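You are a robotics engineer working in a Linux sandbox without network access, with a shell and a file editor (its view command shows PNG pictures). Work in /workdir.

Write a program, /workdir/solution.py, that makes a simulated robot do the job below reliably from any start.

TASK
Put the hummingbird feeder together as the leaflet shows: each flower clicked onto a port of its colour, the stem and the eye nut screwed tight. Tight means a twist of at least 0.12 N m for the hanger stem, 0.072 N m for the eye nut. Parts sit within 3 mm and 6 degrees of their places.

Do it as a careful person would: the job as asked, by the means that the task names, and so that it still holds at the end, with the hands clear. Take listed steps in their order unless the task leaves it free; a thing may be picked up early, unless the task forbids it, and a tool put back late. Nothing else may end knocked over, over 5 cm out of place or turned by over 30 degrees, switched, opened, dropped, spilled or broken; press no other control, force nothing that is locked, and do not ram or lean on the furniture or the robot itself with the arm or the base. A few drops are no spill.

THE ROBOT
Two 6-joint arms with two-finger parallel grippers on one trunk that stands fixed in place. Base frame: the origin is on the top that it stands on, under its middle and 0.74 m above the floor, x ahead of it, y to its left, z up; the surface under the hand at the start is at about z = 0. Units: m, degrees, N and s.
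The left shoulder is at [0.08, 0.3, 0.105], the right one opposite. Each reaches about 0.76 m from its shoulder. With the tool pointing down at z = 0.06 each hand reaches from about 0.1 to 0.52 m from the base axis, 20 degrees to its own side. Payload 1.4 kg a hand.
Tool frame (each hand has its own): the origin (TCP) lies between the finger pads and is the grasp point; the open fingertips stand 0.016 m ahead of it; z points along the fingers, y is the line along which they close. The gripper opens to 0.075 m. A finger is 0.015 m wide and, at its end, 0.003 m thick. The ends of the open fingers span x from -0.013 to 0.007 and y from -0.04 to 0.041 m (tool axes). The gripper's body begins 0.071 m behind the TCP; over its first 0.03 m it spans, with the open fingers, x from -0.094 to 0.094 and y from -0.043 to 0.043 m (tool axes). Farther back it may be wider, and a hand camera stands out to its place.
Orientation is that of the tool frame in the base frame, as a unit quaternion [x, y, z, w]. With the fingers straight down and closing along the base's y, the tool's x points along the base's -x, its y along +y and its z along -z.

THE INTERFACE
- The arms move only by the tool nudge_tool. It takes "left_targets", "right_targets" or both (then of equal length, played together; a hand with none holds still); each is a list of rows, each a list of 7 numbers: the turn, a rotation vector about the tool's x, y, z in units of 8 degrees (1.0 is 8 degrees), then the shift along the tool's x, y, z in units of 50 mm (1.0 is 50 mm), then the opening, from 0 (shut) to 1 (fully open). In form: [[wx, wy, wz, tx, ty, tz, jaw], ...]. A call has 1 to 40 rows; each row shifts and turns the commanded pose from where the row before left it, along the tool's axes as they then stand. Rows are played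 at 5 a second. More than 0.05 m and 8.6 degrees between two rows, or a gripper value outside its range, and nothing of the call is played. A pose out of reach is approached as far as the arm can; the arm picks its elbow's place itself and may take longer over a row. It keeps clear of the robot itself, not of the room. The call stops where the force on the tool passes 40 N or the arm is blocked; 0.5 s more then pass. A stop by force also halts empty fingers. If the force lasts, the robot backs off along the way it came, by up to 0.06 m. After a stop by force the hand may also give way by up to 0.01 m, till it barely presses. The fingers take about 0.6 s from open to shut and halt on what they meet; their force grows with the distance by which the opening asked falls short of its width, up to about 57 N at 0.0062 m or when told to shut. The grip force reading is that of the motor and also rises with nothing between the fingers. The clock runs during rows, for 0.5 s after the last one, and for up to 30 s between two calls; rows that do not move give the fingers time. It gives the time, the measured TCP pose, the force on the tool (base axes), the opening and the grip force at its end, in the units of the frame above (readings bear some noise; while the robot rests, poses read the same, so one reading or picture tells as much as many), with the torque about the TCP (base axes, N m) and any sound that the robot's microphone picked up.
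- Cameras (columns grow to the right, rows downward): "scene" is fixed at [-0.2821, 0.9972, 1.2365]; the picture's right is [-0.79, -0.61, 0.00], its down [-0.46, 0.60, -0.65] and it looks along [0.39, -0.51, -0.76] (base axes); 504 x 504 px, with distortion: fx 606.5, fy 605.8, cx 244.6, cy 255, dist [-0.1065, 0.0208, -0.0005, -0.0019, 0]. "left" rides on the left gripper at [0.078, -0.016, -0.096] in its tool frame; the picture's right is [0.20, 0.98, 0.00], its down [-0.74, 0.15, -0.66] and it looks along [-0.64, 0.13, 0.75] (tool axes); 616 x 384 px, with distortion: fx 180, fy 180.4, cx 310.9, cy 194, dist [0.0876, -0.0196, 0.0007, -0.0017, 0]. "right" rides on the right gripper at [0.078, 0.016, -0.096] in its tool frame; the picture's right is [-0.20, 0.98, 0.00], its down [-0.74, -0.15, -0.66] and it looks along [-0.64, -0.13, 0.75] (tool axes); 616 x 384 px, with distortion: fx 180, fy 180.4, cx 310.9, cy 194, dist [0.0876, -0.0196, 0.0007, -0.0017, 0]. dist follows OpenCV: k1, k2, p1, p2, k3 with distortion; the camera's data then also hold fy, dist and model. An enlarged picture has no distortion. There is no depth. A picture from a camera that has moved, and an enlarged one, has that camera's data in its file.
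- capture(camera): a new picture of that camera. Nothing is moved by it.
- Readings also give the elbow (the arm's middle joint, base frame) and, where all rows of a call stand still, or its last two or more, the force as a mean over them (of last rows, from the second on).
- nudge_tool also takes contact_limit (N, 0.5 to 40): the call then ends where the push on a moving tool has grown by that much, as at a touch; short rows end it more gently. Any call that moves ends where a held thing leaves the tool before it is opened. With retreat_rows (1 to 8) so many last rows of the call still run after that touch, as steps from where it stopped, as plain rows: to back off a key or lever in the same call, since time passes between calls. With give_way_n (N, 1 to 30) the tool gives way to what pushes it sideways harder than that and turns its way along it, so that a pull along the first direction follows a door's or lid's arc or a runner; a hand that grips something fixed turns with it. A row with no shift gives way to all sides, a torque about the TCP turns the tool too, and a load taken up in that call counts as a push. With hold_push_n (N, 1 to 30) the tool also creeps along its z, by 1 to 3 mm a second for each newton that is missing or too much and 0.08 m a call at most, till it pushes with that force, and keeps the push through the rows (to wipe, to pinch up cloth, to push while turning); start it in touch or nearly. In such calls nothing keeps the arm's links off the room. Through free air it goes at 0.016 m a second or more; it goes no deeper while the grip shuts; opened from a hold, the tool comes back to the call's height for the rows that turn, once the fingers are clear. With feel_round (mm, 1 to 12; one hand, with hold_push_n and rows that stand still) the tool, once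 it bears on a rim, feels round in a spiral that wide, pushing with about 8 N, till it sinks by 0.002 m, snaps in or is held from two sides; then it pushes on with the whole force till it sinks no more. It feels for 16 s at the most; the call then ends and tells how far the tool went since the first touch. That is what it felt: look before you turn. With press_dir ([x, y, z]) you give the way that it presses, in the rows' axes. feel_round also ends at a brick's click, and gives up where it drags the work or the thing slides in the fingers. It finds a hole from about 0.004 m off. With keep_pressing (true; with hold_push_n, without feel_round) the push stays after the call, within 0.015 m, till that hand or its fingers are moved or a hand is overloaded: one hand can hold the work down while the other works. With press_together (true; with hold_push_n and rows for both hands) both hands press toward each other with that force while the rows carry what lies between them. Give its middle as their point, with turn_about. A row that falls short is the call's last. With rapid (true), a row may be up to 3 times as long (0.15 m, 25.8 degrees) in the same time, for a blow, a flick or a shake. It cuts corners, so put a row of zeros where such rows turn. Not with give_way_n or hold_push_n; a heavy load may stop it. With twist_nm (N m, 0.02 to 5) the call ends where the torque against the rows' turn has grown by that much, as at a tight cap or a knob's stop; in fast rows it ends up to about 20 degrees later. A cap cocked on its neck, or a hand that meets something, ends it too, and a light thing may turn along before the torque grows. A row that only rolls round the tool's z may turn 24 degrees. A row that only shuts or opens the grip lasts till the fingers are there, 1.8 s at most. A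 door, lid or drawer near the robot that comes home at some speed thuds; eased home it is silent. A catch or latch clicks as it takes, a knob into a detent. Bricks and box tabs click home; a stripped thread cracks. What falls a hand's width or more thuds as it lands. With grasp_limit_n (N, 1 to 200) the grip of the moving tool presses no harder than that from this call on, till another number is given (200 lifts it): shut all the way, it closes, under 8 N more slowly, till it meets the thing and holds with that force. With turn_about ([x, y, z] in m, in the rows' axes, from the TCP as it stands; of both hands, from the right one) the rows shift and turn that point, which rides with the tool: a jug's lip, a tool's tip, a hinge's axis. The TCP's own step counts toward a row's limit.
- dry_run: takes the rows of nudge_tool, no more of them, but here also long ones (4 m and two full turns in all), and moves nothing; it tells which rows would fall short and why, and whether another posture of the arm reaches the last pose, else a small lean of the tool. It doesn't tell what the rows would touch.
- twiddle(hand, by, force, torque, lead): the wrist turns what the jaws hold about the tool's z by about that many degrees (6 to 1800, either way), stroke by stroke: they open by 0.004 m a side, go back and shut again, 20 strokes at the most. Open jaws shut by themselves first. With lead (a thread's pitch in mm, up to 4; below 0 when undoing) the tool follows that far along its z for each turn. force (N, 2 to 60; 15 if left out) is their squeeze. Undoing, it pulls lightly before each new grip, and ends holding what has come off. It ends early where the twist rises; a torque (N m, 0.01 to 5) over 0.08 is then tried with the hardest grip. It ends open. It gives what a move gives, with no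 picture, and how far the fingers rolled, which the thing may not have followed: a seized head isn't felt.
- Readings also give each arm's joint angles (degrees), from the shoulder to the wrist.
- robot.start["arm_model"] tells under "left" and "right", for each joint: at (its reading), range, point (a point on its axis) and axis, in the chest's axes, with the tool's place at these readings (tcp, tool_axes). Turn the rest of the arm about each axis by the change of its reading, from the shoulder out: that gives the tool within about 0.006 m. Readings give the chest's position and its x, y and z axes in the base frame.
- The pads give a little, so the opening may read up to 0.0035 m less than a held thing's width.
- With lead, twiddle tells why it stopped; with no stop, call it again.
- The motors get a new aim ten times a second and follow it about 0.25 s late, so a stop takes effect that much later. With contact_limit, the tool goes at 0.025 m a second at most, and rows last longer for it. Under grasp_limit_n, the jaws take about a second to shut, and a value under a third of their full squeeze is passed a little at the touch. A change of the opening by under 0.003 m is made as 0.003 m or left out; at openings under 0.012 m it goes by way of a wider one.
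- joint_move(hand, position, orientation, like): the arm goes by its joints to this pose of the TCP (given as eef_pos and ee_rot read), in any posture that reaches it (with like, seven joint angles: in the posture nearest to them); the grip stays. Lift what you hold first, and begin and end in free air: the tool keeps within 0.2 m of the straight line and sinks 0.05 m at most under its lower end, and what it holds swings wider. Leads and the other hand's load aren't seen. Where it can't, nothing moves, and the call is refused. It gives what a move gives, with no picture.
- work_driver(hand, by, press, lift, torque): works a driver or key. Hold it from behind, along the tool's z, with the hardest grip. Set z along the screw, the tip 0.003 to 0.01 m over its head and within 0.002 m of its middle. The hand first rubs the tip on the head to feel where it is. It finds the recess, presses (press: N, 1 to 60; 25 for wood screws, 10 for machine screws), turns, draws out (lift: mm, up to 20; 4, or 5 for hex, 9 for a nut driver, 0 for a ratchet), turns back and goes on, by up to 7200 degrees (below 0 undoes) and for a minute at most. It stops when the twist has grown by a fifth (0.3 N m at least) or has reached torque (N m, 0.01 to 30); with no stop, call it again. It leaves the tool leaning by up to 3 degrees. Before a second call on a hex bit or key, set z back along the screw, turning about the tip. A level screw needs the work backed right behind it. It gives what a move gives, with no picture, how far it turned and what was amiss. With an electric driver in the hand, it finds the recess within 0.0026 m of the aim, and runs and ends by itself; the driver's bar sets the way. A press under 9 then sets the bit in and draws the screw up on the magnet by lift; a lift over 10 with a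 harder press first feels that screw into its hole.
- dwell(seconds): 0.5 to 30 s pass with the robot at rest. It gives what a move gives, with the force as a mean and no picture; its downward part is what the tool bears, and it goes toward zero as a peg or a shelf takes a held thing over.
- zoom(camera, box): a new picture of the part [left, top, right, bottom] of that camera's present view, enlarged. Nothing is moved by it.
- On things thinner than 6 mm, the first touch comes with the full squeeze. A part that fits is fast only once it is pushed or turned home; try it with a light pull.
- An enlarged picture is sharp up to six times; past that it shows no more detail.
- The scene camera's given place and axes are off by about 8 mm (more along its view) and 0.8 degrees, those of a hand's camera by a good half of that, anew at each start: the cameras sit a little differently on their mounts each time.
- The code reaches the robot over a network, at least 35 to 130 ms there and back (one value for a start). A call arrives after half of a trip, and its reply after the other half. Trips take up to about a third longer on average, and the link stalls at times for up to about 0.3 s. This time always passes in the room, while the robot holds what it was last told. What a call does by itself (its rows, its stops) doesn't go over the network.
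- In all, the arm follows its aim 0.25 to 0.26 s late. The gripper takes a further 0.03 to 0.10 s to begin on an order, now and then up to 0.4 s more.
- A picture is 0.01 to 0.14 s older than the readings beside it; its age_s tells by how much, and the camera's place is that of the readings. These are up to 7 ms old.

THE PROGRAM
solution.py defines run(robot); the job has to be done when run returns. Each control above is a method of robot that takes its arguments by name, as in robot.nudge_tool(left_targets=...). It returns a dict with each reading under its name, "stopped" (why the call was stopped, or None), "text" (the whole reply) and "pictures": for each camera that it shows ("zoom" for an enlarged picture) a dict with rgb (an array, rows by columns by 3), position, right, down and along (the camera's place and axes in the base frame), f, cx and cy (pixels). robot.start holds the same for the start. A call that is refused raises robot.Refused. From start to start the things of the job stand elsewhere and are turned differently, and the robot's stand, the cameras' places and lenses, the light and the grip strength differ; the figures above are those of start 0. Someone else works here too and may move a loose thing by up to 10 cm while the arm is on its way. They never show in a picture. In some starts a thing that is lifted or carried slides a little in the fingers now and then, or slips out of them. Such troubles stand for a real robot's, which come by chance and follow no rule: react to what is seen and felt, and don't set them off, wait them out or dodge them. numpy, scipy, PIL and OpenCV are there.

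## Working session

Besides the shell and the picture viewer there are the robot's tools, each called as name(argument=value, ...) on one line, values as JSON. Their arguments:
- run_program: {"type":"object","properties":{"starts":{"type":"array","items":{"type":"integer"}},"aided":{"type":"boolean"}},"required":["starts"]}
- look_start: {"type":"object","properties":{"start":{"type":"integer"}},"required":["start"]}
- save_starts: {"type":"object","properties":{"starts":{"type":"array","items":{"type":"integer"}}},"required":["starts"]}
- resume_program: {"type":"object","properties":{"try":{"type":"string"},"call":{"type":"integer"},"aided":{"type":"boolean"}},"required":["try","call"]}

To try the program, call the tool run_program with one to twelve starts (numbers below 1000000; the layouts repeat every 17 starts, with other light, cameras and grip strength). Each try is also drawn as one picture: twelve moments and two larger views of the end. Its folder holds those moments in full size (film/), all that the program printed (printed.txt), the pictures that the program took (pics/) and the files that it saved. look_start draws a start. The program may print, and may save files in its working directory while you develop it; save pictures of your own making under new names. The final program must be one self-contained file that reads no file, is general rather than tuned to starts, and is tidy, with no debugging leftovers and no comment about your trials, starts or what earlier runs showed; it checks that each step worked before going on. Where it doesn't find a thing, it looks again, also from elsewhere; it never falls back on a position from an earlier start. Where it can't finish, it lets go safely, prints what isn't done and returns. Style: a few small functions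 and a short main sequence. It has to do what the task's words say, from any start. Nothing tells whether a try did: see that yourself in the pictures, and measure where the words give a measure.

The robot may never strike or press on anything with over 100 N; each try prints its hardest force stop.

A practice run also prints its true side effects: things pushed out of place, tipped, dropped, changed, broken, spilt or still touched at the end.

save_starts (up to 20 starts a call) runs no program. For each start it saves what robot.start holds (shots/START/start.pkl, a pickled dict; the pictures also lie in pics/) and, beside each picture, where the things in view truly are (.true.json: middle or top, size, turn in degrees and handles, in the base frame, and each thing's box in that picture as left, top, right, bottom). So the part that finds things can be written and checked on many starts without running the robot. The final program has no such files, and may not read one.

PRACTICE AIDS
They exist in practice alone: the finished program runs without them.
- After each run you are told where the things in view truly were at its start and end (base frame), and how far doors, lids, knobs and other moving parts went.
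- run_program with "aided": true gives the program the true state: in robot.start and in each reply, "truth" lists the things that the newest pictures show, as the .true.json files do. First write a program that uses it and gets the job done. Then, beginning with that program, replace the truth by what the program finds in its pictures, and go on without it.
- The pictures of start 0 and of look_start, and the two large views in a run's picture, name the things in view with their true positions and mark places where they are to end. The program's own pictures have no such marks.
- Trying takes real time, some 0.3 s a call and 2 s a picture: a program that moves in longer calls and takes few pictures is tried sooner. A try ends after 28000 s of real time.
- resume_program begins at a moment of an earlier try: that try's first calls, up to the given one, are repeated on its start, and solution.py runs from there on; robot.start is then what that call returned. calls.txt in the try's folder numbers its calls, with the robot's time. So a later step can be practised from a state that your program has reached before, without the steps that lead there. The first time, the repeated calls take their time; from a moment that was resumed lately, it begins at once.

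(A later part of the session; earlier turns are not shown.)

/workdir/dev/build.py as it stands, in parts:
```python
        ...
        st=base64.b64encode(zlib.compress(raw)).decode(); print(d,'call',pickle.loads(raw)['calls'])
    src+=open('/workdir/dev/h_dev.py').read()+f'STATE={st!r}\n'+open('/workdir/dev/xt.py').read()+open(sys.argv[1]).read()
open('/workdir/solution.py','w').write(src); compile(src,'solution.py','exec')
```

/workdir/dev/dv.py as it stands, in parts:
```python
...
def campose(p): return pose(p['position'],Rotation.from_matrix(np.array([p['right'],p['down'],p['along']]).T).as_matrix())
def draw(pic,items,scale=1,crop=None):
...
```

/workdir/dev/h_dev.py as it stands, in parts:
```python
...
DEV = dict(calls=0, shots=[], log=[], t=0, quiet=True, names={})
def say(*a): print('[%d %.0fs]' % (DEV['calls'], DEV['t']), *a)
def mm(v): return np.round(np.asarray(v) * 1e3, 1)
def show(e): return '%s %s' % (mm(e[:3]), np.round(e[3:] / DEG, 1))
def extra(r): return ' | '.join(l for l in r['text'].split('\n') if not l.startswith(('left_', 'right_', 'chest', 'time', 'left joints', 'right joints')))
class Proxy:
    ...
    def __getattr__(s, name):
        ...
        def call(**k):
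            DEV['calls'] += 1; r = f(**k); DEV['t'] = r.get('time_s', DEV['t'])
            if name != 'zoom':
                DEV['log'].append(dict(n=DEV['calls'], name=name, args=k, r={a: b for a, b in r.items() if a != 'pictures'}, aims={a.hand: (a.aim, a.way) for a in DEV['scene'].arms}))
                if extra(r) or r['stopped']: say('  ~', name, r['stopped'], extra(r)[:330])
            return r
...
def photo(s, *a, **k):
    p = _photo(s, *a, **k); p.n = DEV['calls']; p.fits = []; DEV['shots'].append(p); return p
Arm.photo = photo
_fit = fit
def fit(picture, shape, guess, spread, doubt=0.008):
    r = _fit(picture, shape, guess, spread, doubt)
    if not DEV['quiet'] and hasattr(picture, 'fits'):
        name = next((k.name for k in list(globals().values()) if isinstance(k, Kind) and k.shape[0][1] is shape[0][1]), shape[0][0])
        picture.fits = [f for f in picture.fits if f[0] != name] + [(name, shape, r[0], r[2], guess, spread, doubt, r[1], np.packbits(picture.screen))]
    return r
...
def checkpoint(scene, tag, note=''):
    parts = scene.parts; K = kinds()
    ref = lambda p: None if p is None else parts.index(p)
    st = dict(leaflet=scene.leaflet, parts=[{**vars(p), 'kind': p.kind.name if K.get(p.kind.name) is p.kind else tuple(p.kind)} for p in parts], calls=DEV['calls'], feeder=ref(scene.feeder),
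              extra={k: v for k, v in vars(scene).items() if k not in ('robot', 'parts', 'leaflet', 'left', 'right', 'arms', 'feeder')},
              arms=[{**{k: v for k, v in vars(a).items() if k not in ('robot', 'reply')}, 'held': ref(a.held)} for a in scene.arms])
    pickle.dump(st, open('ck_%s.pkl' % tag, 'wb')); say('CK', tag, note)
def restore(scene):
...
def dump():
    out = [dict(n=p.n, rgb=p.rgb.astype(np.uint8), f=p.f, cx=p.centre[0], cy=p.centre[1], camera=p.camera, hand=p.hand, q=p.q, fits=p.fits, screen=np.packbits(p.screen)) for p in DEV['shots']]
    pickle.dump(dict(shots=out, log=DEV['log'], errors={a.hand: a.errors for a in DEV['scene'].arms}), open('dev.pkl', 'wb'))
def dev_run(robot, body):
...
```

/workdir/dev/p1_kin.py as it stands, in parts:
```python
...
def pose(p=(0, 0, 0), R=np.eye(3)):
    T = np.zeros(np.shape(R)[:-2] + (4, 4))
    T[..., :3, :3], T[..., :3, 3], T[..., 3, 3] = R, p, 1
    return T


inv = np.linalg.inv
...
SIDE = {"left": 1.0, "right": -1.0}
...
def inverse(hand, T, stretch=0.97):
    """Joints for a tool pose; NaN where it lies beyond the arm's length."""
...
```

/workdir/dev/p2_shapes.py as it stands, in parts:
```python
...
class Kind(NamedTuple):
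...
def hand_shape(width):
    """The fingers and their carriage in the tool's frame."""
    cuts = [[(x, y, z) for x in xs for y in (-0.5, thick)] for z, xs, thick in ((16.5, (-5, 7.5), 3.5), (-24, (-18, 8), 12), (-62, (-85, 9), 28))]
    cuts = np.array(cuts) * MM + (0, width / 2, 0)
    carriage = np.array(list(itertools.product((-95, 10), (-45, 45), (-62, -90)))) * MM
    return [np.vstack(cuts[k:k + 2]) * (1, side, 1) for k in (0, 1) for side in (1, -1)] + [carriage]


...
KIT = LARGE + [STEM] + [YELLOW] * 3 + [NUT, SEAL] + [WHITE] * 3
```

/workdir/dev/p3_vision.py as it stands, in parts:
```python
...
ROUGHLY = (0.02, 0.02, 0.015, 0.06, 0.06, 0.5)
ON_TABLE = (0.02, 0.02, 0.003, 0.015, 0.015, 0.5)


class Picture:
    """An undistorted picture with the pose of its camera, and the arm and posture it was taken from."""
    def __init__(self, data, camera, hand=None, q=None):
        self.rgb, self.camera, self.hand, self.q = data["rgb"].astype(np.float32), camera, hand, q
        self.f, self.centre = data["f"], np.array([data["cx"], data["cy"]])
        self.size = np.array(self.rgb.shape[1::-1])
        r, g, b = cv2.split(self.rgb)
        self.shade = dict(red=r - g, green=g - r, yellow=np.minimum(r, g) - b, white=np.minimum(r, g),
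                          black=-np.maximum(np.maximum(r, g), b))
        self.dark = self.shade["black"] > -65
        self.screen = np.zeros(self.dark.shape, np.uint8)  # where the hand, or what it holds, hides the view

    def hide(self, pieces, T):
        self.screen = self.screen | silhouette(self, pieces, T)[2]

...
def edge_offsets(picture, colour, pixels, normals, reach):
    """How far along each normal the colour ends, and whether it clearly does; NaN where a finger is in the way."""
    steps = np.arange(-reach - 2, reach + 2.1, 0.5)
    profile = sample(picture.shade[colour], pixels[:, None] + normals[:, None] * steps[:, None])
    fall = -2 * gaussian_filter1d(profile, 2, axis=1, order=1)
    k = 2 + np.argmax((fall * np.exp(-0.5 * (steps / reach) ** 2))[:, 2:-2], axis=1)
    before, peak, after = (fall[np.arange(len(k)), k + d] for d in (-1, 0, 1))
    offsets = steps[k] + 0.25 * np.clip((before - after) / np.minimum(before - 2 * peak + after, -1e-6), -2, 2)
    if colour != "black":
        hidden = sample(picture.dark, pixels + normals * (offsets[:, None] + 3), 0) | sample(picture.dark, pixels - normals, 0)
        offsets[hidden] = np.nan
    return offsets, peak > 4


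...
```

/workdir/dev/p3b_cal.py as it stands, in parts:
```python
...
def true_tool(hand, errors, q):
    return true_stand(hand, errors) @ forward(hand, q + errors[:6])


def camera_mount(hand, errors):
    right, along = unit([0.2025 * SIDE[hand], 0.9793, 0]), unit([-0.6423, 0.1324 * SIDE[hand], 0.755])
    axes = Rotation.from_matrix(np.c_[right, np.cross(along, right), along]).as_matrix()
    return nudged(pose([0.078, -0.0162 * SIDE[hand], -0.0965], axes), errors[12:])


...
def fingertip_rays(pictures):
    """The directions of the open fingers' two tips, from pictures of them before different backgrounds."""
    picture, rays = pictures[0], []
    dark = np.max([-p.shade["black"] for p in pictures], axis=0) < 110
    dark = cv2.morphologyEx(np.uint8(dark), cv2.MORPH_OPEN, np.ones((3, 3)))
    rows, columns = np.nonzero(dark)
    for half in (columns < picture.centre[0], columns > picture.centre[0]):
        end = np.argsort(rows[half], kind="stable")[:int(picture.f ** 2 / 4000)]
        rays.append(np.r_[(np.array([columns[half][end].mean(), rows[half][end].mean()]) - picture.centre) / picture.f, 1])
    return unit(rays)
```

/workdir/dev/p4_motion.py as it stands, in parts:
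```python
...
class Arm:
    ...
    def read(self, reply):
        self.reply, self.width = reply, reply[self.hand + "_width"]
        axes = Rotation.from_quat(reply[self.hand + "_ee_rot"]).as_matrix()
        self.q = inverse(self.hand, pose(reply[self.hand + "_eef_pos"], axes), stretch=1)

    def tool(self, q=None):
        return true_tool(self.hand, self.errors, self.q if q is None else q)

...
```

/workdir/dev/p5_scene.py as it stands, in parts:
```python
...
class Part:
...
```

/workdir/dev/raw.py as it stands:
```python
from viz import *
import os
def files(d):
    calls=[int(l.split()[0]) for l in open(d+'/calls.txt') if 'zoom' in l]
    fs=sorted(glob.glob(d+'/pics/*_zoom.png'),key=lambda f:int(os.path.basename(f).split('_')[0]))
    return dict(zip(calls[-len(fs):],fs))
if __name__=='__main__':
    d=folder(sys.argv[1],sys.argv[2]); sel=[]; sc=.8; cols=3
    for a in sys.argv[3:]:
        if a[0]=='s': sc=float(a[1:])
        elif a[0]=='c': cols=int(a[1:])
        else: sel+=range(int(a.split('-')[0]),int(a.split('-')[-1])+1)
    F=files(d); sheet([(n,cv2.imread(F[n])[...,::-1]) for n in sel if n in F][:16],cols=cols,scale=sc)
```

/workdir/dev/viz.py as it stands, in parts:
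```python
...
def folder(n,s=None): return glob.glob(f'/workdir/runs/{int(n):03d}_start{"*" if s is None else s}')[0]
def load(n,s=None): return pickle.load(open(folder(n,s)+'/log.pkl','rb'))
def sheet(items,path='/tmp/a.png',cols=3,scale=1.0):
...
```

```bash
cd /workdir; grep -v "~" runs/021_start10/printed.txt | cut -c1-170 | head -150; cat dev/viz.py dev/dv.py; cat shots/0/pics/*scene.true.json 2>/dev/null | head -c 3500
```

```text
[34 29s] survey 14
[34 29s] CK 0 
[47 76s] bring left [-49.  -2.  31. -24.  -1.  -6.] lean 1 w 4.0
[54 83s] aligned [0. 0.] [-0.1 -1.  15. ] tilt [-0.4 -0.4] F [2.1, -1.3, 0.3]
[55 85s] tap [-0.7  0.7  6.6] tilt [-0.2 -0.4] F [2.4, -2.0, -0.2]
[56 86s] seated [-0.4  1.8  0.5] tilt [-0.  -0.2] F [-1.5, -2.9, 7.7]
[59 89s] CK 1 mount perch ring
[70 103s] bring left [-24.   1.  15. -14.  -1.   1.] lean 1 w 26.7
[77 110s] aligned [0. 0.] [ 0.7 -0.1 43.4] tilt [-0.2 -0.3] F [0.3, -0.4, 0.7]
[78 112s] tap [-0.4 -0.  36.1] tilt [-0. -0.] F [0.3, 0.4, 0.3]
[79 114s] seated [-0.9 -0.2  0.3] tilt [-0.2  0.2] F [2.6, 1.1, 5.6]
[82 117s] CK 2 mount cover
[94 132s] CK 3 centre_feeder 
[106 151s] bring right [ 63.  19.   0. -20.  -2.   5.] lean 1 w 26.2
[120 166s] aligned [0. 0.] [ 0.6 -0.5 10.3] tilt [ 0.2 -0.2] F [-0.4, -1.3, 0.8]
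[121 168s] tap [0.  0.2 5.7] tilt [ 0.1 -0.1] F [-0.8, 0.3, 5.0]
[124 173s] click True [-0.  -0.2 -1.1] tilt [0.2 0.2] F [-0.7, -0.4, 2.3]
[124 173s] seated [-0.  -0.2 -1.1] tilt [0.2 0.2] F [-0.7, -0.4, 2.3]
[127 176s] CK 4 mount yellow flower
[139 192s] bring right [ 62.  33. -20. -14.  -2. -53.] lean 1 w 26.2
[146 200s] aligned [0. 0.] [ 0.1 -0.8 10. ] tilt [-0.3 -0.1] F [3.0, 6.6, 0.5]
[147 201s] tap [-0.1 -0.2  5.2] tilt [-0.5 -0.3] F [2.4, 5.3, 2.8]
[151 208s] click True [-0.1 -0.8 -2.1] tilt [-0.8 -0.3] F [0.4, -1.3, -2.4]
[151 208s] seated [-0.1 -0.8 -2.1] tilt [-0.8 -0.3] F [0.4, -1.3, -2.4]
[154 211s] CK 5 mount yellow flower
[167 229s] bring right [ 50.  33. -21. -13.  -1. -52.] lean 0 w 26.2
[174 237s] aligned [0. 0.] [-0.1  0.1  9.5] tilt [-0.1 -0.2] F [0.2, 0.8, 1.4]
[175 238s] tap [-0.3  0.5  5.6] tilt [-0.2  0.1] F [0.2, 0.9, 4.1]
[178 244s] click True [-0.5  0.1 -1.1] tilt [0.1 0.3] F [-3.3, -3.5, 1.5]
[178 244s] seated [-0.5  0.1 -1.1] tilt [0.1 0.3] F [-3.3, -3.5, 1.5]
[181 246s] CK 6 mount yellow flower
[192 260s] held 0.57 width 26.2 [ 0.1  0.8 18.9] tilt [-0.3 -0.2]
[194 263s] held 0.44 width 26.2 [ 1.4  0.9 18.7] tilt [-0.7 -0.7]
[194 263s] bring right [ 69.  17.   1. -27.  -1.   4.] lean 8 w 26.2
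[196 264s] held 0.45 width 26.2 [ 0.5  0.8 18.7] tilt [ 0.3 -2. ]
[201 270s] aligned [0. 0.] [ 0.7  0.4 10.7] tilt [0.4 1.1] F [-1.3, -4.3, -0.8]
[202 272s] tap [0.6 0.  5.7] tilt [0.7 1.9] F [-1.2, -4.9, 1.9]
[205 277s] click True [-0.2 -0.3 -0.4] tilt [1. 3.] F [0.0, -2.8, 2.6]
[205 277s] seated [-0.2 -0.3 -0.4] tilt [1. 3.] F [0.0, -2.8, 2.6]
[208 280s] CK 7 mount white flower
[219 292s] held 0.50 width 26.2 [ 0.4  0.5 19.7] tilt [ 0.1 -0. ]
[221 296s] bring right [ 54.  25.  -9. -17.  -1.   4.] lean 1 w 26.2
[226 300s] held 0.57 width 26.2 [ 0.5  0.3 19.5] tilt [ 0.3 -0.8]
[228 304s] aligned [0. 0.] [ 0.4  0.1 10.4] tilt [ 0.3 -0.2] F [-1.2, -1.0, 0.4]
[229 305s] tap [1.8 2.1 6.3] tilt [-0.1 -0.6] F [0.9, 1.5, 6.2]
[234 314s] click False [2.4 2.9 0.8] tilt [-0.2 -0.5] F [0.4, -0.9, 3.3]
[237 317s] held 0.51 width 26.2 [-1.9  0.2 19.5] tilt [ 0.5 -1.7]
[240 320s] held 0.45 width 26.2 [-1.2  0.3 19.5] tilt [-0.2 -0.7]
[244 324s] held 0.46 width 26.2 [-1.8  0.1 19.5] tilt [ 0.1 -2. ]
[247 327s] held 0.36 width 26.2 [-1.3 -0.3 19.5] tilt [ 0.  -0.5]
[249 331s] aligned [0. 0.] [0.4 0.1 9.6] tilt [ 0.1 -0.4] F [-1.3, -1.7, 0.4]
[250 332s] tap [0.6 0.4 6.3] tilt [ 0.1 -0.4] F [0.0, 1.8, 3.8]
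[255 341s] click False [1.2 0.8 5.9] tilt [-0.1 -0.6] F [0.1, 0.4, 4.6]
[258 344s] held 0.31 width 26.2 [-2.1 -0.4 19.5] tilt [ 0.5 -1.7]
[261 347s] held 0.42 width 26.2 [-1.7  0.2 19.5] tilt [ 0.1 -0.5]
[263 349s] aligned [1.6 0. ] [ 1.5 -0.3 10.2] tilt [-0.1 -0.1] F [0.8, 0.2, 2.3]
[264 351s] tap [ 1.3 -0.4  6.3] tilt [-0.1 -0.1] F [2.8, 2.6, 7.6]
[269 360s] click False [2.  0.5 5.7] tilt [-0.5 -0.3] F [-1.1, -2.7, 4.7]
[272 363s] held 0.33 width 26.2 [-1.8 -0.1 19.5] tilt [ 0.3 -1.4]
[275 366s] held 0.38 width 26.2 [-1.7  0.5 19.5] tilt [ 0.3 -0.7]
[277 369s] aligned [0.5 1.5] [ 1.1  1.7 10.1] tilt [ 0.3 -0.3] F [0.2, 0.3, 0.2]
[278 371s] tap [0.3 1.3 6.8] tilt [ 0.3 -0.2] F [3.3, 3.9, 9.3]
[283 379s] click False [0.8 1.5 6.1] tilt [-0.2 -0.6] F [-2.1, -2.2, 3.5]
[286 382s] held 0.37 width 26.2 [-2.1 -0.1 19.4] tilt [ 0.5 -1.8]
[289 385s] held 0.38 width 26.2 [-1.8 -0.3 19.4] tilt [-0.1 -0.6]
[291 388s] aligned [-1.3  0.9] [-0.4  1.  10. ] tilt [-0.1  0.1] F [0.0, 0.1, 1.4]
[292 390s] tap [-1.5  1.1  7.8] tilt [0.  0.2] F [3.9, 2.6, 8.7]
[297 399s] click False [-0.8  1.4  6.7] tilt [-1.  -0.2] F [-2.0, -3.6, 5.3]
[300 401s] held 0.47 width 26.2 [-2.2 -0.4 19.4] tilt [ 0.3 -1.2]
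[303 404s] held 0.43 width 26.2 [-2.  -0.2 19.4] tilt [ 0.3 -0.8]
[305 408s] aligned [-1.3 -0.9] [-0.7 -0.8  9.2] tilt [ 0.9 -0.3] F [-0.5, 1.0, 0.8]
[306 409s] tap [-0.3 -0.7  7.7] tilt [ 0.8 -0.4] F [2.2, 2.6, 7.8]
[311 418s] click False [ 0.1 -0.6  7.2] tilt [ 0.3 -1. ] F [-1.7, -1.4, 4.9]
[314 421s] held 0.42 width 26.2 [-1.8  0.1 19.4] tilt [ 0.6 -2. ]
[317 424s] held 0.33 width 26.2 [-1.3  0.4 19.4] tilt [-0.  -0.8]
[319 426s] aligned [ 0.5 -1.5] [ 0.  -1.6  7.8] tilt [0.3 0. ] F [0.7, 0.4, 1.4]
[320 428s] tap [ 0.7 -0.8  6.3] tilt [-0.1 -0.2] F [2.2, 1.8, 6.8]
[325 437s] click False [ 1.3 -0.5  5.8] tilt [-0.7 -0.5] F [-0.3, -2.2, 4.6]
[328 440s] held 0.47 width 26.2 [-1.9  0.  19.4] tilt [ 0.9 -1.3]
[331 442s] held 0.55 width 26.2 [-2.1  0.  19.4] tilt [-0.1 -0.7]
[335 447s] held 0.50 width 26.2 [-1.5  0.2 19.4] tilt [ 0.5 -1.5]
[338 450s] held 0.42 width 26.2 [-1.8 -0.1 19.3] tilt [ 0.2 -0.3]
[340 453s] aligned [3. 0.] [ 3.3 -0.4  8.5] tilt [ 0.1 -0.1] F [0.3, -0.2, 1.5]
[341 454s] tap [3.1 0.3 5.4] tilt [ 0.1 -0.2] F [1.9, 0.7, 6.5]
[346 463s] click False [3.4 0.5 4.9] tilt [-0.5 -0.4] F [1.1, -0.9, 6.0]
[349 466s] held 0.47 width 26.2 [-1.6  0.2 19.3] tilt [ 0.5 -1.9]
[352 469s] held 0.45 width 26.2 [-1.8  0.1 19.3] tilt [ 0.2 -0.4]
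[354 472s] aligned [1.9 2.3] [2.3 2.8 8.9] tilt [-0.1 -0.1] F [1.3, -0.1, 1.5]
[355 473s] tap [1.6 2.4 6.2] tilt [-0.1 -0.1] F [2.3, 0.2, 6.8]
[360 482s] click False [2.7 2.6 5.7] tilt [-0.6 -0.3] F [1.4, -1.8, 6.9]
[363 485s] held 0.42 width 26.2 [-1.6  0.2 19.3] tilt [ 0.7 -1.4]
[366 488s] held 0.38 width 26.2 [-1.1  0.7 19.3] tilt [-0.1 -0.6]
[368 491s] aligned [-0.7  2.9] [-0.5  3.3  9.7] tilt [ 0.1 -0.2] F [-0.1, 0.4, 0.7]
[369 492s] tap [-1.3  3.   7.7] tilt [ 0.2 -0.1] F [1.7, -0.2, 8.5]
[374 501s] click False [0.1 3.2 6.9] tilt [-0.7 -0.2] F [1.1, -1.5, 7.5]
[377 504s] held 0.35 width 26.2 [-0.6  1.2 19.3] tilt [ 0.9 -1.6]
[380 507s] held 0.45 width 26.2 [-1.7  0.1 19.3] tilt [-0.1 -1.3]
[382 510s] aligned [-2.7  1.3] [-2.3  1.5  9.3] tilt [ 0.2 -0.7] F [2.4, 3.8, 1.0]
[383 512s] tap [-2.3  1.6  8.6] tilt [-0.2 -1.1] F [2.0, 3.7, 3.6]
[388 521s] click False [-1.6  1.4  8.1] tilt [-0.9 -1.7] F [-2.2, -0.9, 1.2]
[391 524s] held 0.51 width 26.2 [-1.5  0.1 19.3] tilt [ 0.7 -1.8]
[394 527s] held 0.40 width 26.2 [-1.5  0.1 19.3] tilt [ 0.1 -0.3]
[396 530s] aligned [-2.7 -1.3] [-2.8 -1.   9.8] tilt [0.1 0.1] F [0.2, -0.6, 1.6]
[397 532s] tap [-2.7 -0.8  8. ] tilt [-0.  0.] F [3.8, 1.8, 9.4]
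[402 540s] click False [-1.8 -0.7  7.5] tilt [-1.1 -0.4] F [1.2, -0.3, 7.8]
[405 543s] held 0.42 width 26.2 [-1.4  0.2 19.3] tilt [ 0.7 -1.1]
[408 546s] held 0.46 width 26.2 [-1.5 -0.1 19.3] tilt [ 0.6 -0.5]
[410 550s] aligned [-0.7 -2.9] [-0.7 -3.3  9.8] tilt [ 1.5 -0.2] F [-1.8, -0.8, 0.2]
[411 552s] tap [-0.4 -2.7  6.7] tilt [ 1.3 -0.3] F [0.6, 1.0, 6.0]
[416 560s] click False [ 0.4 -3.2  6.1] tilt [ 1.  -0.8] F [-1.5, -0.4, 4.6]
[419 563s] held 0.48 width 26.2 [-1.3  0.2 19.2] tilt [ 0.3 -1.6]
[422 566s] held 0.41 width 26.2 [-1.8  0.  19.2] tilt [-0.2 -0.4]
[424 569s] aligned [ 1.9 -2.3] [ 2.3 -2.8 11. ] tilt [ 0.1 -0.1] F [0.0, 0.4, 2.2]
[425 570s] tap [ 1.4 -2.5  5.6] tilt [ 0.3 -0. ] F [3.1, 1.0, 7.4]
[430 579s] click False [ 2.2 -2.8  5.4] tilt [-0.4 -0.4] F [-0.5, -2.6, 5.7]
[432 582s] FAILED: the white flower does not go on
[447 602s] held 0.49 width 26.2 [ 1.2  0.8 17.3] tilt [0.1 0.2]
[449 605s] held 0.57 width 26.2 [ 1.9  0.7 17.2] tilt [-0.5 -0.6]
[449 605s] bring right [ 54.  26.  -9. -18.  -1.   4.] lean 1 w 26.2
[451 607s] held 0.46 width 26.2 [ 1.7  0.5 17.2] tilt [ 0.8 -1.2]
[456 612s] aligned [0. 0.] [-0.1 -0.4 11. ] tilt [-0.7 -0.8] F [3.4, 3.9, 0.5]
[457 614s] tap [-0.3 -0.5  5.9] tilt [-1.1 -1.1] F [2.7, 4.2, 3.9]
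[460 619s] click True [-0.8 -0.7 -0.8] tilt [-1.6 -1.3] F [0.1, -1.3, -1.1]
[460 619s] seated [-0.8 -0.7 -0.8] tilt [-1.6 -1.3] F [0.1, -1.3, -1.1]
[463 622s] CK 8 mount white flower
[476 639s] bring right [ 56.  34. -22. -13.  -0. -78.] lean 1 w 26.2
[478 640s] held 0.47 width 26.2 [-3.2  0.5 18.1] tilt [ 0.4 -1.1]
[485 650s] held 0.30 width 26.2 [-2.7  0.6 18. ] tilt [ 0.7 -1.1]
[492 657s] held 0.38 width 26.2 [-2.7  0.7 18. ] tilt [ 0.5 -1.3]
[497 663s] aligned [0. 0.] [ 4.8 -1.9 11.2] tilt [ 0.6 -0.6] F [0.0, 0.0, 1.4]
[498 664s] tap [ 3.5 -2.9  6.2] tilt [ 0.9 -0.6] F [3.1, 2.6, 8.3]
[503 673s] click False [ 4.3 -3.9  3.3] tilt [ 0.8 -0.9] F [-0.5, -1.2, 3.8]
[506 676s] held 0.51 width 26.2 [-3.8  0.7 17.9] tilt [ 0.7 -1.1]
[509 679s] held 0.59 width 26.2 [-4.8  0.4 17.9] tilt [ 0.5 -0.2]
[511 682s] aligned [0. 0.] [ 0.2 -0.4 10.3] tilt [ 0. -0.] F [0.1, -1.2, 1.7]
[512 683s] tap [-0.2 -0.6  6.6] tilt [0.2 0.1] F [2.4, 0.5, 7.0]
[517 692s] click False [ 0.1 -0.7  6.1] tilt [-0.2 -0.1] F [0.5, -2.3, 6.4]
[527 703s] held 0.48 width 26.2 [-4.2  0.7 17.8] tilt [ 1.  -0.9]
[530 706s] held 0.48 width 26.2 [-4.7  0.5 17.8] tilt [0.1 0. ]
[532 708s] aligned [1.6 0. ] [ 0.7 -0.4  6.4] tilt [0.1 0.5] F [-1.2, -2.4, 0.2]
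[533 710s] tap [ 0.9 -0.2  6.3] tilt [0.1 0.4] F [2.8, 2.6, 8.1]
[538 719s] click False [ 1.  -0.3  6.1] tilt [-0.3  0. ] F [2.6, 2.0, 7.7]
[541 722s] held 0.58 width 26.2 [-4.8  0.4 17.8] tilt [ 1.1 -0.6]
[546 727s] aligned [0.5 1.5] [0.2 0.7 8.7] tilt [0.1 0.3] F [0.0, -1.2, 0.9]
[547 729s] tap [0.5 1.5 6.6] tilt [-0.   0.2] F [0.7, -1.3, 5.2]
[552 738s] click False [0.8 1.3 6.2] tilt [-0.4 -0.1] F [0.7, -0.2, 7.4]
[555 740s] held 0.44 width 26.2 [-4.2  0.9 17.7] tilt [ 0.9 -1.2]
[560 747s] aligned [-1.3  0.9] [-2.2  1.   9.9] tilt [-0.4 -0.2] F [3.2, 3.3, 1.0]
[561 748s] tap [-2.2  0.8  6.8] tilt [-0.7 -0.6] F [1.7, 2.8, 2.5]
[566 757s] click False [-1.7  0.2  6.5] tilt [-0.9 -0.7] F [-0.2, -0.3, 1.7]
import pickle,sys,numpy as np,cv2,glob
def folder(n,s=None): return glob.glob(f'/workdir/runs/{int(n):03d}_start{"*" if s is None else s}')[0]
def load(n,s=None): return pickle.load(open(folder(n,s)+'/log.pkl','rb'))
def sheet(items,path='/tmp/a.png',cols=3,scale=1.0):
    ims=[]
    for tag,im in items:
        im=np.ascontiguousarray(im[...,::-1].copy())
        if scale!=1: im=cv2.resize(im,None,fx=scale,fy=scale,interpolation=cv2.INTER_AREA if scale<1 else cv2.INTER_CUBIC)
        cv2.putText(im,str(tag),(4,14),0,0.45,(255,0,255),1,cv2.LINE_AA); ims.append(im)
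    h=max(i.shape[0] for i in ims);w=max(i.shape[1] for i in ims)
    rows=(len(ims)+cols-1)//cols
    W=np.zeros((h*rows,w*cols,3),np.uint8)
    for j,im in enumerate(ims): W[h*(j//cols):h*(j//cols)+im.shape[0],w*(j%cols):w*(j%cols)+im.shape[1]]=im
    cv2.imwrite(path,W)
import pickle,sys,glob,json,re,time
for _f in sorted(glob.glob('/workdir/dev/p[1-8]*.py')): exec(open(_f).read())
from viz import *
from scipy.optimize import least_squares
np.set_printoptions(precision=2,suppress=True,linewidth=200)
def campose(p): return pose(p['position'],Rotation.from_matrix(np.array([p['right'],p['down'],p['along']]).T).as_matrix())
def draw(pic,items,scale=1,crop=None):
    im=cv2.resize(pic.rgb.astype(np.uint8),None,fx=scale,fy=scale,interpolation=cv2.INTER_CUBIC); U=[]
    for shape,T,*scr in items:
        screen=np.unpackbits(scr[0]).reshape(pic.dark.shape) if scr else pic.screen
        for c,pieces in shape[::-1]:
            P,N,screen=outline(pic,pieces,T,screen)
            if not c: continue
            u=(pic.pixels(P)+.5)*scale-.5; U.append(u)
            for v in u: cv2.circle(im,(int(v[0]*16),int(v[1]*16)),8,(0,0,255) if c!='black' else (0,255,255),-1,cv2.LINE_AA,4)
    if crop:
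        c=np.vstack(U).mean(0).astype(int); im=cv2.getRectSubPix(im,crop,(float(c[0]),float(c[1])))
    return im
def truth(s):
    allt=[]
    for c in ['scene','left','right']:
        for t in json.load(open(f'/workdir/shots/{s%17}/pics/000_{c}.true.json'))['things']:
            if not any(t['name']==u['name'] and t['centre']==u['centre'] for u in allt): allt.append(t)
    return allt
def geomfit(views,make,p0,free,spread=(.003,.003,.003,.004,.004,.05),iters=5,doubt=.004):
    """views: list of (picture,T guess). Fits shape parameters jointly with poses."""
    p=dict(p0); Ts=[fit(pic,make(p),T,(.01,.01,.01)+tuple(spread[3:]),doubt)[0] for pic,T in views]
    for it in range(iters):
        obs=[]; sh=make(p)
        for (pic,G),T in zip(views,Ts):
            o=[]
            for gi,(c,pieces) in enumerate(sh):
                P,N,_=outline(pic,pieces,T,pic.screen)
                if not len(P): continue
                off,ok=edge_offsets(pic,c,pic.pixels(P),N,5 if it<2 else 3); ok&=~np.isnan(off)
                # express samples as combination of two corners
                pts,(a,b),_=silhouette(pic,pieces,T); d=pts[b]-pts[a]; t=np.clip(((P[:,None]-pts[a])*d).sum(-1)/((d*d).sum(-1)+1e-18),0,1)
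                k=np.argmin(np.linalg.norm(pts[a]+t[...,None]*d-P[:,None],axis=-1),1); t=t[np.arange(len(k)),k]
                o.append((gi,a[k][ok],b[k][ok],t[ok,None],N[ok],(pic.pixels(P)+N*off[:,None])[ok]))
            obs.append(o)
        def res(x):
            q=dict(p); q.update({k:p[k]+x[6*len(Ts)+i] for i,k in enumerate(free)}); V=[np.vstack(g[1]) for g in make(q)]; R=[]
            for n,((pic,G),T,o) in enumerate(zip(views,Ts,obs)):
                T=nudged(T,x[6*n:6*n+6]*[1e-3,1e-3,1e-3,1e-2,1e-2,1e-2])
                for gi,a,b,t,N,Q in o: R.append(((pic.pixels(apply(T,V[gi][a]*(1-t)+V[gi][b]*t))-Q)*N).sum(1))
                R.append(pose_error(T,G)/spread*.5)
            R.append(x[6*len(Ts):]/5); return np.concatenate(R)
        r=least_squares(res,np.zeros(6*len(Ts)+len(free)),loss='cauchy',f_scale=1 if it<2 else .5,max_nfev=8,diff_step=None)
        Ts=[nudged(T,r.x[6*n:6*n+6]*[1e-3,1e-3,1e-3,1e-2,1e-2,1e-2]) for n,T in enumerate(Ts)]
        p.update({k:p[k]+r.x[6*len(Ts)+i] for i,k in enumerate(free)})
    print('n',len(r.fun),'med',np.median(abs(r.fun)).round(3),{k:round(float(p[k]),2) for k in free},'dz',np.array([(T-G)[2,3] for T,(_,G) in zip(Ts,views)])*1e3)
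    return p,Ts
{"time_s": 0.0, "things": [{"name": "nectar basin", "centre": [0.288, 0.194, 0.042], "size": [0.166, 0.166, 0.084], "yaw": -93.0, "tilt": 0, "foot_top_z": [0.0, 0.084], "box": [231, 243, 283, 295]}, {"name": "perch ring", "centre": [0.297, 0.489, 0.006], "size": [0.208, 0.208, 0.011], "yaw": -83.0, "tilt": 0, "foot_top_z": [0.0, 0.011], "box": [142, 314, 230, 390]}, {"name": "feeder cover", "centre": [0.279, -0.076, 0.011], "size": [0.158, 0.158, 0.022], "yaw": -96.0, "tilt": 0, "foot_top_z": [0.0, 0.022], "box": [296, 196, 350, 237]}, {"name": "sealing ring", "centre": [0.01, 0.469, 0.004], "size": [0.024, 0.023, 0.008], "yaw": -52.0, "tilt": 0, "foot_top_z": [0.0, 0.008], "box": [286, 405, 297, 417]}, {"name": "rain guard", "centre": [0.457, 0.111, 0.014], "size": [0.12, 0.12, 0.028], "yaw": -86.0, "tilt": 0, "foot_top_z": [0.0, 0.028], "box": [216, 213, 251, 244]}, {"name": "ant moat", "centre": [0.441, -0.027, 0.013], "size": [0.056, 0.056, 0.026], "yaw": -74.0, "tilt": 0, "foot_top_z": [0.0, 0.026]}, {"name": "yellow feeding flower", "centre": [0.575, -0.065, 0.006], "size": [0.028, 0.027, 0.011], "yaw": 72.0, "tilt": 0, "foot_top_z": [0.0, 0.011]}, {"name": "white feeding flower", "centre": [0.045, -0.117, 0.006], "size": [0.028, 0.027, 0.011], "yaw": -17.0, "tilt": 0, "foot_top_z": [0.0, 0.011], "box": [396, 239, 407, 247]}, {"name": "yellow feeding flower", "centre": [0.327, -0.225, 0.006], "size": [0.028, 0.027, 0.011], "yaw": -50.0, "tilt": 0, "foot_top_z": [0.0, 0.011], "box": [331, 175, 341, 184]}, {"name": "white feeding flower", "centre": [0.155, 0.148, 0.006], "size": [0.028, 0.027, 0.011], "yaw": -115.0, "tilt": 0, "foot_top_z": [0.0, 0.011], "box": [313, 281, 321, 292]}, {"name": "yellow feeding flower", "centre": [0.457, -0.183, 0.006],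 "size": [0.028, 0.027, 0.011], "yaw": 39.0, "tilt": 0, "foot_top_z": [0.0, 0.011], "box": [286, 165, 296, 174]}, {"name": "white feeding flower", "centre": [0.069, 0.102, 0.006], "size": [0.028, 0.027, 0.011], "yaw": -110.0, "tilt": 0, "foot_top_z": [0.0, 0.011], "box": [348, 285, 360, 296]}, {"name": "hanger stem", "centre": [0.295, 0.66, 0.061], "size": [0.026, 0.026, 0.121], "yaw": -90.0, "tilt": 0, "foot_top_z": [0.0, 0.121], "box": [127, 376, 143, 408]}, {"name": "eye nut", "centre": [0.425, 0.733, 0.013], "size": [0.028, 0.026, 0.041], "yaw": 108.0, "tilt": 90, "foot_top_z": [0.0, 0.026], "box": [63, 386, 83, 400]}, {"name": "leaflet", "centre": [0.614, 0.452, 0.133], "size": [0.42, 0.193, 0.265], "yaw": -85.0, "tilt": 0, "foot_top_z": [0.0, 0.265], "box": [-2, 147, 177, 353]}, {"name": "notched upright", "centre": [0.365, -0.715, 0.043], "size": [0.014, 0.044, 0.085], "yaw": -82.0, "tilt": 0, "foot_top_z": [0.0, 0.085]}]}
```

View /workdir/runs/021_start10/film.png

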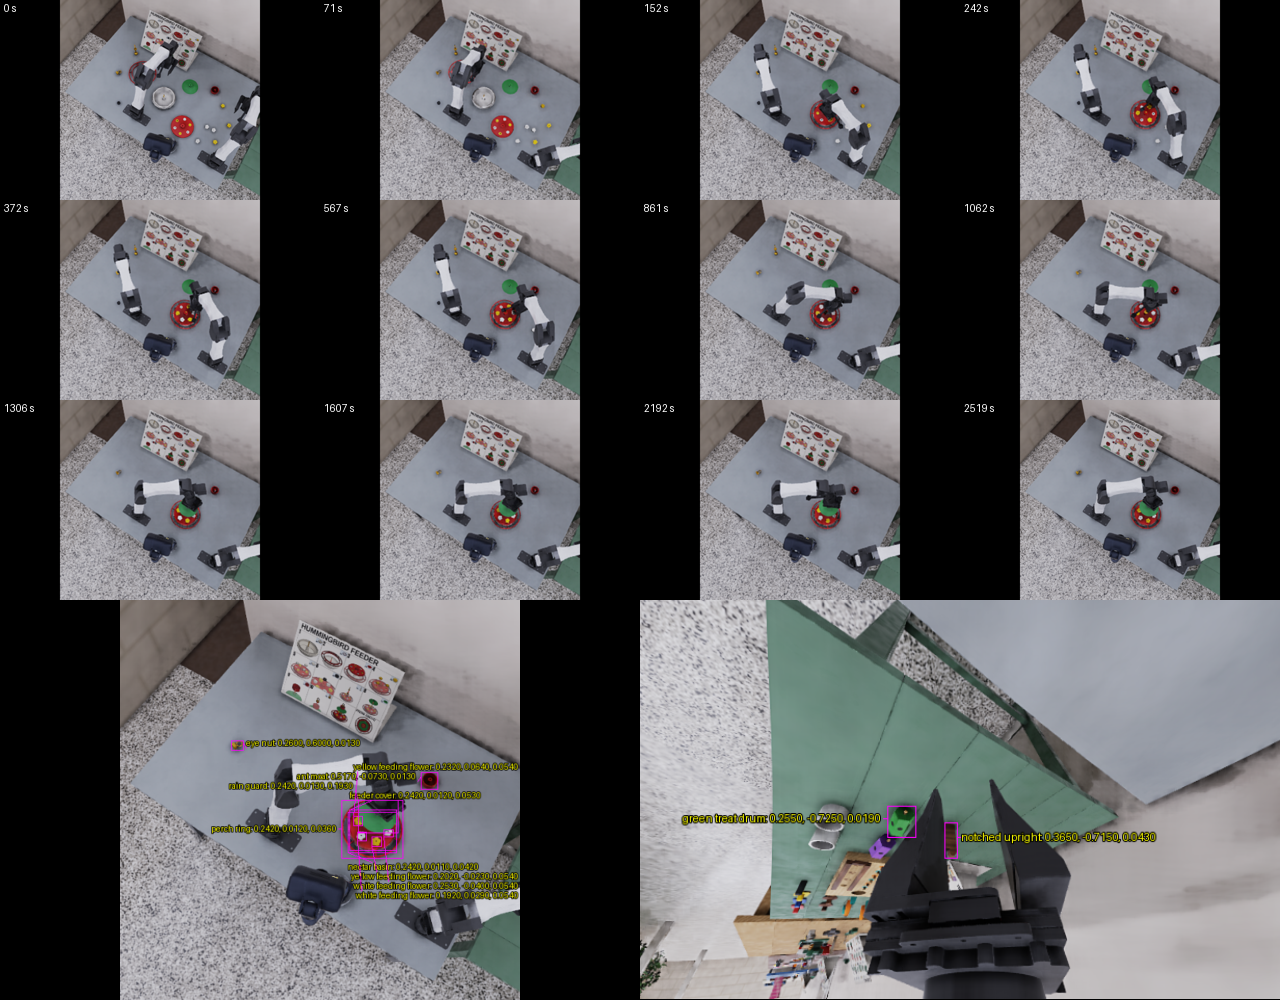

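```bash
cd /workdir; ls runs/021_start10/pics | sed -n 1,8p; ls runs/021_start10/pics | wc -l; cat runs/021_start10/pics/$(ls runs/021_start10/pics | grep json | sed -n 30p) | head -c 900; echo; sed -n '760,770p' runs/021_start10/calls.txt | cut -c1-200; sed -n '/CK 12/,$p' runs/021_start10/printed.txt | grep -v '~' | cut -c1-150 | head -60
```

```text
000_left.json
000_left.png
000_right.json
000_right.png
000_scene.json
000_scene.png
004_zoom.json
004_zoom.png
848
{"position": [0.299, 0.3185, 0.1472], "right": [-0.3502, 0.9366, -0.0096], "down": [0.743, 0.2841, 0.606], "along": [0.5703, 0.2052, -0.7954], "f": 276.1, "cx": 171.5, "cy": 271.5, "age_s": 0.115}
760 1091.6 s zoom
761 1093.7 s nudge_tool
762 1094.2 s zoom
763 1095.9 s nudge_tool
764 1097.2 s nudge_tool
765 1099.0 s nudge_tool
766 1099.3 s zoom
767 1104.4 s nudge_tool
768 1104.7 s zoom
769 1107.6 s nudge_tool
770 1109.2 s nudge_tool
[758 1086s] CK 12 screw hanger stem
[769 1108s] bring left [-55.   8. -19.  -9.  -3.  -4.] lean 24 w 22.5
[776 1116s] aligned [0. 0.] [ 0.5 -0.8 53.3] tilt [-0.8  1.3] F [1.0, -3.3, 2.3]
[777 1118s] tap [ 0.8 -0.7 41.6] tilt [-0.3  0.9] F [2.3, -3.4, 2.6]
[800 1152s] aligned [0. 0.] [-1.6  0.7 56.3] tilt [-0.2  0.2] F [-1.0, 1.0, 5.6]
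[801 1154s] tap [-1.2  0.4 55.7] tilt [-0.7  0.9] F [-1.9, 2.1, 12.7]
[823 1184s] aligned [1.6 0. ] [-0.1  0.2 56.1] tilt [-0.1  0.3] F [-0.4, -0.6, 5.9]
[824 1186s] tap [ 0.2 -0.1 55.6] tilt [-0.6  1. ] F [-1.0, 2.8, 9.5]
[846 1214s] aligned [0.5 1.5] [-0.7  1.9 56.1] tilt [-0.2 -0. ] F [0.2, -0.5, 6.8]
[847 1216s] tap [-0.2  1.6 55.6] tilt [-1.   1.3] F [-0.5, 1.6, 12.6]
[869 1245s] aligned [-1.3  0.9] [-1.5 -1.8 56. ] tilt [-1.4 -1.5] F [-2.5, 2.5, -1.2]
[870 1247s] tap [ 0.4 -2.6 43.6] tilt [ 0.4 -3.2] F [-1.1, 2.7, -1.2]
[893 1279s] aligned [-1.3 -0.9] [-1.8 -2.  56.2] tilt [-0.4 -0.3] F [-4.9, 2.9, -1.7]
[894 1281s] tap [-0.6 -2.7 55.7] tilt [ 0.4 -0.2] F [-4.6, 3.1, 4.4]
[916 1309s] aligned [ 0.5 -1.5] [ 0.1 -1.5 53.7] tilt [-0.  -0.1] F [-0.3, -0.9, 1.0]
[917 1311s] tap [ 1.4 -1.9 43.2] tilt [0.4 0.1] F [0.1, -0.3, 0.8]
[933 1334s] aligned [3. 0.] [ 3.3  0.1 55.9] tilt [-0.3  0.1] F [-1.9, 1.1, -0.2]
[934 1336s] tap [ 4.  -1.7 55.4] tilt [-0.9  0.7] F [-1.2, 2.3, 7.0]
[934 1336s] FAILED: out of the left arm's reach
[950 1422s] bring left [-55.   9. -20.  -9.  -3.  -4.] lean 24 w 22.5
[971 1449s] aligned [0. 0.] [ 1.7 -1.1 52.2] tilt [ 1.  -0.5] F [-2.2, 1.4, -1.8]
[972 1451s] tap [ 1.5 -2.  46.5] tilt [ 2.  -1.1] F [-2.2, 2.2, -1.3]
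[988 1475s] aligned [0. 0.] [-0.   0.1 56.3] tilt [ 0.9 -0.7] F [-3.6, 3.7, -0.7]
[989 1477s] tap [ 1.2 -1.4 44.1] tilt [ 2.8 -2. ] F [-1.7, 1.4, -1.4]
[1012 1509s] aligned [1.6 0. ] [ 1.7 -1.5 54.2] tilt [-0.5 -1.7] F [-2.0, 3.0, -2.4]
[1013 1511s] tap [ 1.8 -1.5 45.9] tilt [ 1.  -2.6] F [-1.7, 2.7, -0.3]
[1036 1543s] aligned [0.5 1.5] [-2.1  1.  56.3] tilt [-0.2  0.7] F [1.1, -0.1, 7.9]
[1037 1545s] tap [-1.2  0.9 56. ] tilt [-0.5  1.6] F [-0.5, 0.0, 12.6]
[1059 1572s] aligned [-1.3  0.9] [-0.8 -1.1 56.1] tilt [-0.7 -1.5] F [-3.2, 4.4, -1.7]
[1060 1574s] tap [ 0.9 -2.  44.7] tilt [ 1.  -2.9] F [-1.6, 3.9, -0.4]
[1083 1607s] aligned [-1.3 -0.9] [-3.1 -0.9 55.9] tilt [-0.6 -2. ] F [-3.9, 4.9, -0.8]
[1084 1610s] tap [-2.6 -1.2 55.7] tilt [-0.7 -2.3] F [-2.6, 4.0, 5.0]
[1099 1629s] FAILED: out of the left arm's reach
[1116 1660s] bring left [-54.   9. -20.  -8.  -3.  -4.] lean 24 w 22.5
[1123 1669s] aligned [0. 0.] [-0.6 -0.4 56.1] tilt [-0.5  1.1] F [0.8, -3.2, 4.4]
[1124 1671s] tap [-0.5 -0.7 55.7] tilt [-1.7  1.9] F [-0.8, -1.1, 9.2]
[1146 1700s] aligned [0. 0.] [ 1.8 -1.4 53. ] tilt [ 0.8 -0.7] F [-2.3, 2.1, -2.8]
[1147 1702s] tap [ 1.5 -2.1 45.4] tilt [ 2.3 -1.6] F [-3.6, 3.2, -2.3]
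[1170 1735s] aligned [1.6 0. ] [ 1.7 -0.6 52.9] tilt [-0.2  0.5] F [0.5, -2.8, 2.1]
[1171 1737s] tap [ 1.7 -0.4 43.1] tilt [0.3 0.3] F [0.0, -3.3, 2.5]
[1187 1760s] aligned [0.5 1.5] [ 0.3  0.8 56.2] tilt [ 0.1 -0.1] F [-4.0, 3.6, -1.5]
[1188 1762s] tap [ 2.  -1.7 44.2] tilt [ 2.5 -1.1] F [-2.6, 0.7, 0.5]
[1197 1776s] aligned [-1.3  0.9] [-1.5  1.2 56.2] tilt [ 0.5 -0.3] F [-3.5, 3.6, -1.4]
[1198 1777s] tap [ 1.1 -1.9 43.4] tilt [ 2.7 -1.5] F [-2.5, 1.6, -0.3]
[1207 1792s] aligned [-1.3 -0.9] [-1.9 -1.5 56. ] tilt [-0.3  0.4] F [-2.0, 0.4, 2.5]
[1208 1794s] tap [-1.4 -1.4 55.6] tilt [-0.8  1.1] F [-2.1, 0.6, 12.0]
[1230 1822s] aligned [ 0.5 -1.5] [ 1.5 -1.5 53.7] tilt [ 0.3 -0.6] F [-2.2, 2.5, -2.6]
[1231 1824s] tap [ 0.8 -2.3 44.2] tilt [ 1.7 -1.1] F [-3.1, 0.6, -1.6]
[1254 1856s] aligned [3. 0.] [ 0.8 -0.6 55.9] tilt [0.3 0.5] F [0.2, -0.3, 5.7]
[1255 1858s] tap [ 1.7 -1.8 40.6] tilt [1.3 0.5] F [-0.7, -1.4, 3.1]
[1264 1872s] FAILED: out of the left arm's reach
[1280 1901s] bring left [-55.   8. -18.  -9.  -2.  -6.] lean 23 w 22.5
[1301 1928s] aligned [0. 0.] [ 1.6 -0.6 54.4] tilt [ 0.6 -0.8] F [-3.0, 2.3, -1.9]
[1302 1930s] tap [ 1.8 -1.8 48.2] tilt [ 1.7 -1.4] F [-2.9, 2.8, -1.7]
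[1324 1960s] aligned [0. 0.] [-1.   0.1 56.4] tilt [ 0.5 -0.8] F [-3.6, 3.3, -0.2]
[1325 1962s] tap [ 1.3 -1.4 41.5] tilt [ 3.4 -1.9] F [-1.4, 0.9, -0.6]
[1341 1986s] aligned [1.6 0. ] [ 1.  -0.1 56.3] tilt [ 0.7 -0.1] F [-4.8, 3.1, -2.3]
[1342 1988s] tap [ 1.9 -1.7 44. ] tilt [ 2.1 -1.3] F [-3.0, 2.3, -1.1]
[1365 2020s] aligned [0.5 1.5] [-1.9  1.4 56.4] tilt [-0.   0.5] F [-4.0, 3.3, 1.4]
[1366 2022s] tap [-1.7  1.1 55.9] tilt [-0.4  1.4] F [-0.6, 2.0, 11.9]
```

```bash
cd /workdir/dev; python3 - <<'E'
import re
s=open('p3_vision.py').read()
s=s.replace('''        self.rgb, self.camera, self.hand, self.q = data["rgb"].astype(np.float32), camera, hand, q
''','''        self.rgb, self.camera, self.hand, self.q = data["rgb"], camera, hand, q
''')
s=s.replace('''        r, g, b = cv2.split(self.rgb)
        self.shade = dict(red=r - g, green=g - r, yellow=np.minimum(r, g) - b, white=np.minimum(r, g),
                          black=-np.maximum(np.maximum(r, g), b))
        self.dark = self.shade["black"] > -65
        self.screen = np.zeros(self.dark.shape, np.uint8)  # where the hand, or what it holds, hides the view
''','''        self.dark = self.shade("black") > -65
        self.screen = np.zeros(self.dark.shape, np.uint8)  # where the hand, or what it holds, hides the view

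    def shade(self, colour):
        """How much of a colour each pixel has."""
        return SHADES[colour](*np.float32(cv2.split(self.rgb)))
''')
s=s.replace('''ON_TABLE = (0.02, 0.02, 0.003, 0.015, 0.015, 0.5)
''','''ON_TABLE = (0.02, 0.02, 0.003, 0.015, 0.015, 0.5)
SHADES = {"red": lambda r, g, b: r - g, "green": lambda r, g, b: g - r, "yellow": lambda r, g, b: np.minimum(r, g) - b,
          "white": lambda r, g, b: np.minimum(r, g), "black": lambda r, g, b: -np.maximum(np.maximum(r, g), b)}
''')
s=s.replace('picture.shade[colour]','picture.shade(colour)')
open('p3_vision.py','w').write(s)
s=open('p3b_cal.py').read().replace('-p.shade["black"]','-p.shade("black")'); open('p3b_cal.py','w').write(s)
s=open('h_dev.py').read()
s=s.replace("def say(*a): print('[%d %.0fs]' % (DEV['calls'], DEV['t']), *a)","T0 = _time.time()\ndef say(*a): print('[%d %.0fs]' % (DEV['calls'], DEV['t']), *a, flush=True)")
s=s.replace("'left joints', 'right joints')))","'left joints', 'right joints')) and 'stops so far' not in l)")
s=s.replace("""p.n = DEV['calls']; p.fits = []; DEV['shots'].append(p); return p""","""p.n = DEV['calls']; p.fits = []
    DEV['shots'].append(dict(n=p.n, f=p.f, cx=p.centre[0], cy=p.centre[1], camera=p.camera, hand=p.hand, q=p.q, fits=p.fits, width=s.width)); return p""")
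s=s.replace("""picture.fits = [f for f in picture.fits if f[0] != name] + [(name, shape, r[0], r[2], guess, spread, doubt, r[1], np.packbits(picture.screen))]""",
 """picture.fits[:] = [f for f in picture.fits if f[0] != name] + [(name, shape, r[0], r[2], guess, spread, doubt, r[1], zlib.compress(np.packbits(picture.screen).tobytes()))]""")
s=s.replace("""    out = [dict(n=p.n, rgb=p.rgb.astype(np.uint8), f=p.f, cx=p.centre[0], cy=p.centre[1], camera=p.camera, hand=p.hand, q=p.q, fits=p.fits, screen=np.packbits(p.screen)) for p in DEV['shots']]
    pickle.dump(dict(shots=out,""","""    pickle.dump(dict(shots=DEV['shots'],""")
s=s.replace("say('CK', tag, note)","say('CK', tag, note, 'real %.0f cpu %.0f' % (_time.time() - T0, _time.process_time()))")
s=s.replace("r={a: b for a, b in r.items() if a != 'pictures'}","r={a: b for a, b in r.items() if a not in ('pictures', 'text', 'truth')}")
open('h_dev.py','w').write(s)
E
grep -n "stops so far" -m2 /workdir/runs/021_start10/printed.txt | cut -c1-400; grep -n "shade\[" *.py | grep -v "^[etgx][0-9]"
cat > ov.py <<'E'
from dv import *
from raw import files
import zlib
# usage: ov.py run start [call numbers | a-b] : overlays of fits
def dev(n,s='*'):
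    d=folder(n,s); D=pickle.load(open(d+'/dev.pkl','rb')); F=files(d)
    off=0
    if D['shots'] and max(F)!=D['shots'][-1]['n']: off=max(F)-D['shots'][-1]['n']
    for x in D['shots']: x['file']=F.get(x['n']+off)
    return D
def unz(b,p): return np.unpackbits(np.frombuffer(zlib.decompress(b),np.uint8)).reshape(p.dark.shape)
def pic_of(d):
    p=Picture({**d,'rgb':cv2.imread(d['file'])[...,::-1].copy()},d['camera'],d['hand'],d['q']); p.n=d['n']; p.fits=d['fits']
    if p.fits: p.screen=unz(p.fits[0][8],p)
    return p
if __name__=='__main__':
    D=dev(sys.argv[1],sys.argv[2]); sel=set(); sc=.8; cols=3
    for a in sys.argv[3:]:
        if a[0]=='s': sc=float(a[1:])
        elif a[0]=='c': cols=int(a[1:])
        else: sel|=set(range(int(a.split('-')[0]),int(a.split('-')[-1])+1))
    out=[]
    for d in D['shots']:
        if (d['n'] in sel or (not sel and d['fits'])) and len(out)<18:
            p=pic_of(d); out.append(('%d %s '%(d['n'],d['hand'][0])+' '.join('%s %.2f'%(f[0][:6],f[3]) for f in d['fits']),draw(p,[(f[1],f[2],np.packbits(unz(f[8],p))) for f in d['fits']],sc)))
    sheet(out,cols=cols)
E
cat > old.py <<'E'
# pictures of run 021 rebuilt from their json files
from dv import *
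from raw import files
d=folder(21,10); F=files(d)
def ck(k):
    st=pickle.load(open(d+f'/ck_{k}.pkl','rb')); K={k.name:k for k in KIT}
    parts=[]
    for x in st['parts']:
        p=Part(None,None); vars(p).update(x); p.kind=K[x['kind']] if isinstance(x['kind'],str) else Kind(*x['kind']); parts.append(p)
    return st,parts,parts[st['feeder']]
ERR={a['hand']:a['errors'] for a in ck(0)[0]['arms']}
GIVEN={h:None for h in SIDE}
def given(hand):
    s=pickle.load(open('/workdir/shots/10/start.pkl','rb'))
    return inv(pose(s[hand+'_eef_pos'],Rotation.from_quat(s[hand+'_ee_rot']).as_matrix()))@campose(s['pictures'][hand])
def oldpic(n,hand,width):
    j=json.load(open(F[n][:-3]+'json')); q=inverse(hand,campose(j)@inv(given(hand)),1); tool=true_tool(hand,ERR[hand],q)
    p=Picture({**j,'rgb':cv2.imread(F[n])[...,::-1].copy()},tool@camera_mount(hand,ERR[hand]),hand,q); p.hide(hand_shape(width),tool); p.tool=tool; return p
E
python3 raw.py 21 10 190-230 s0.55 c4
```

```text
(no output)
```

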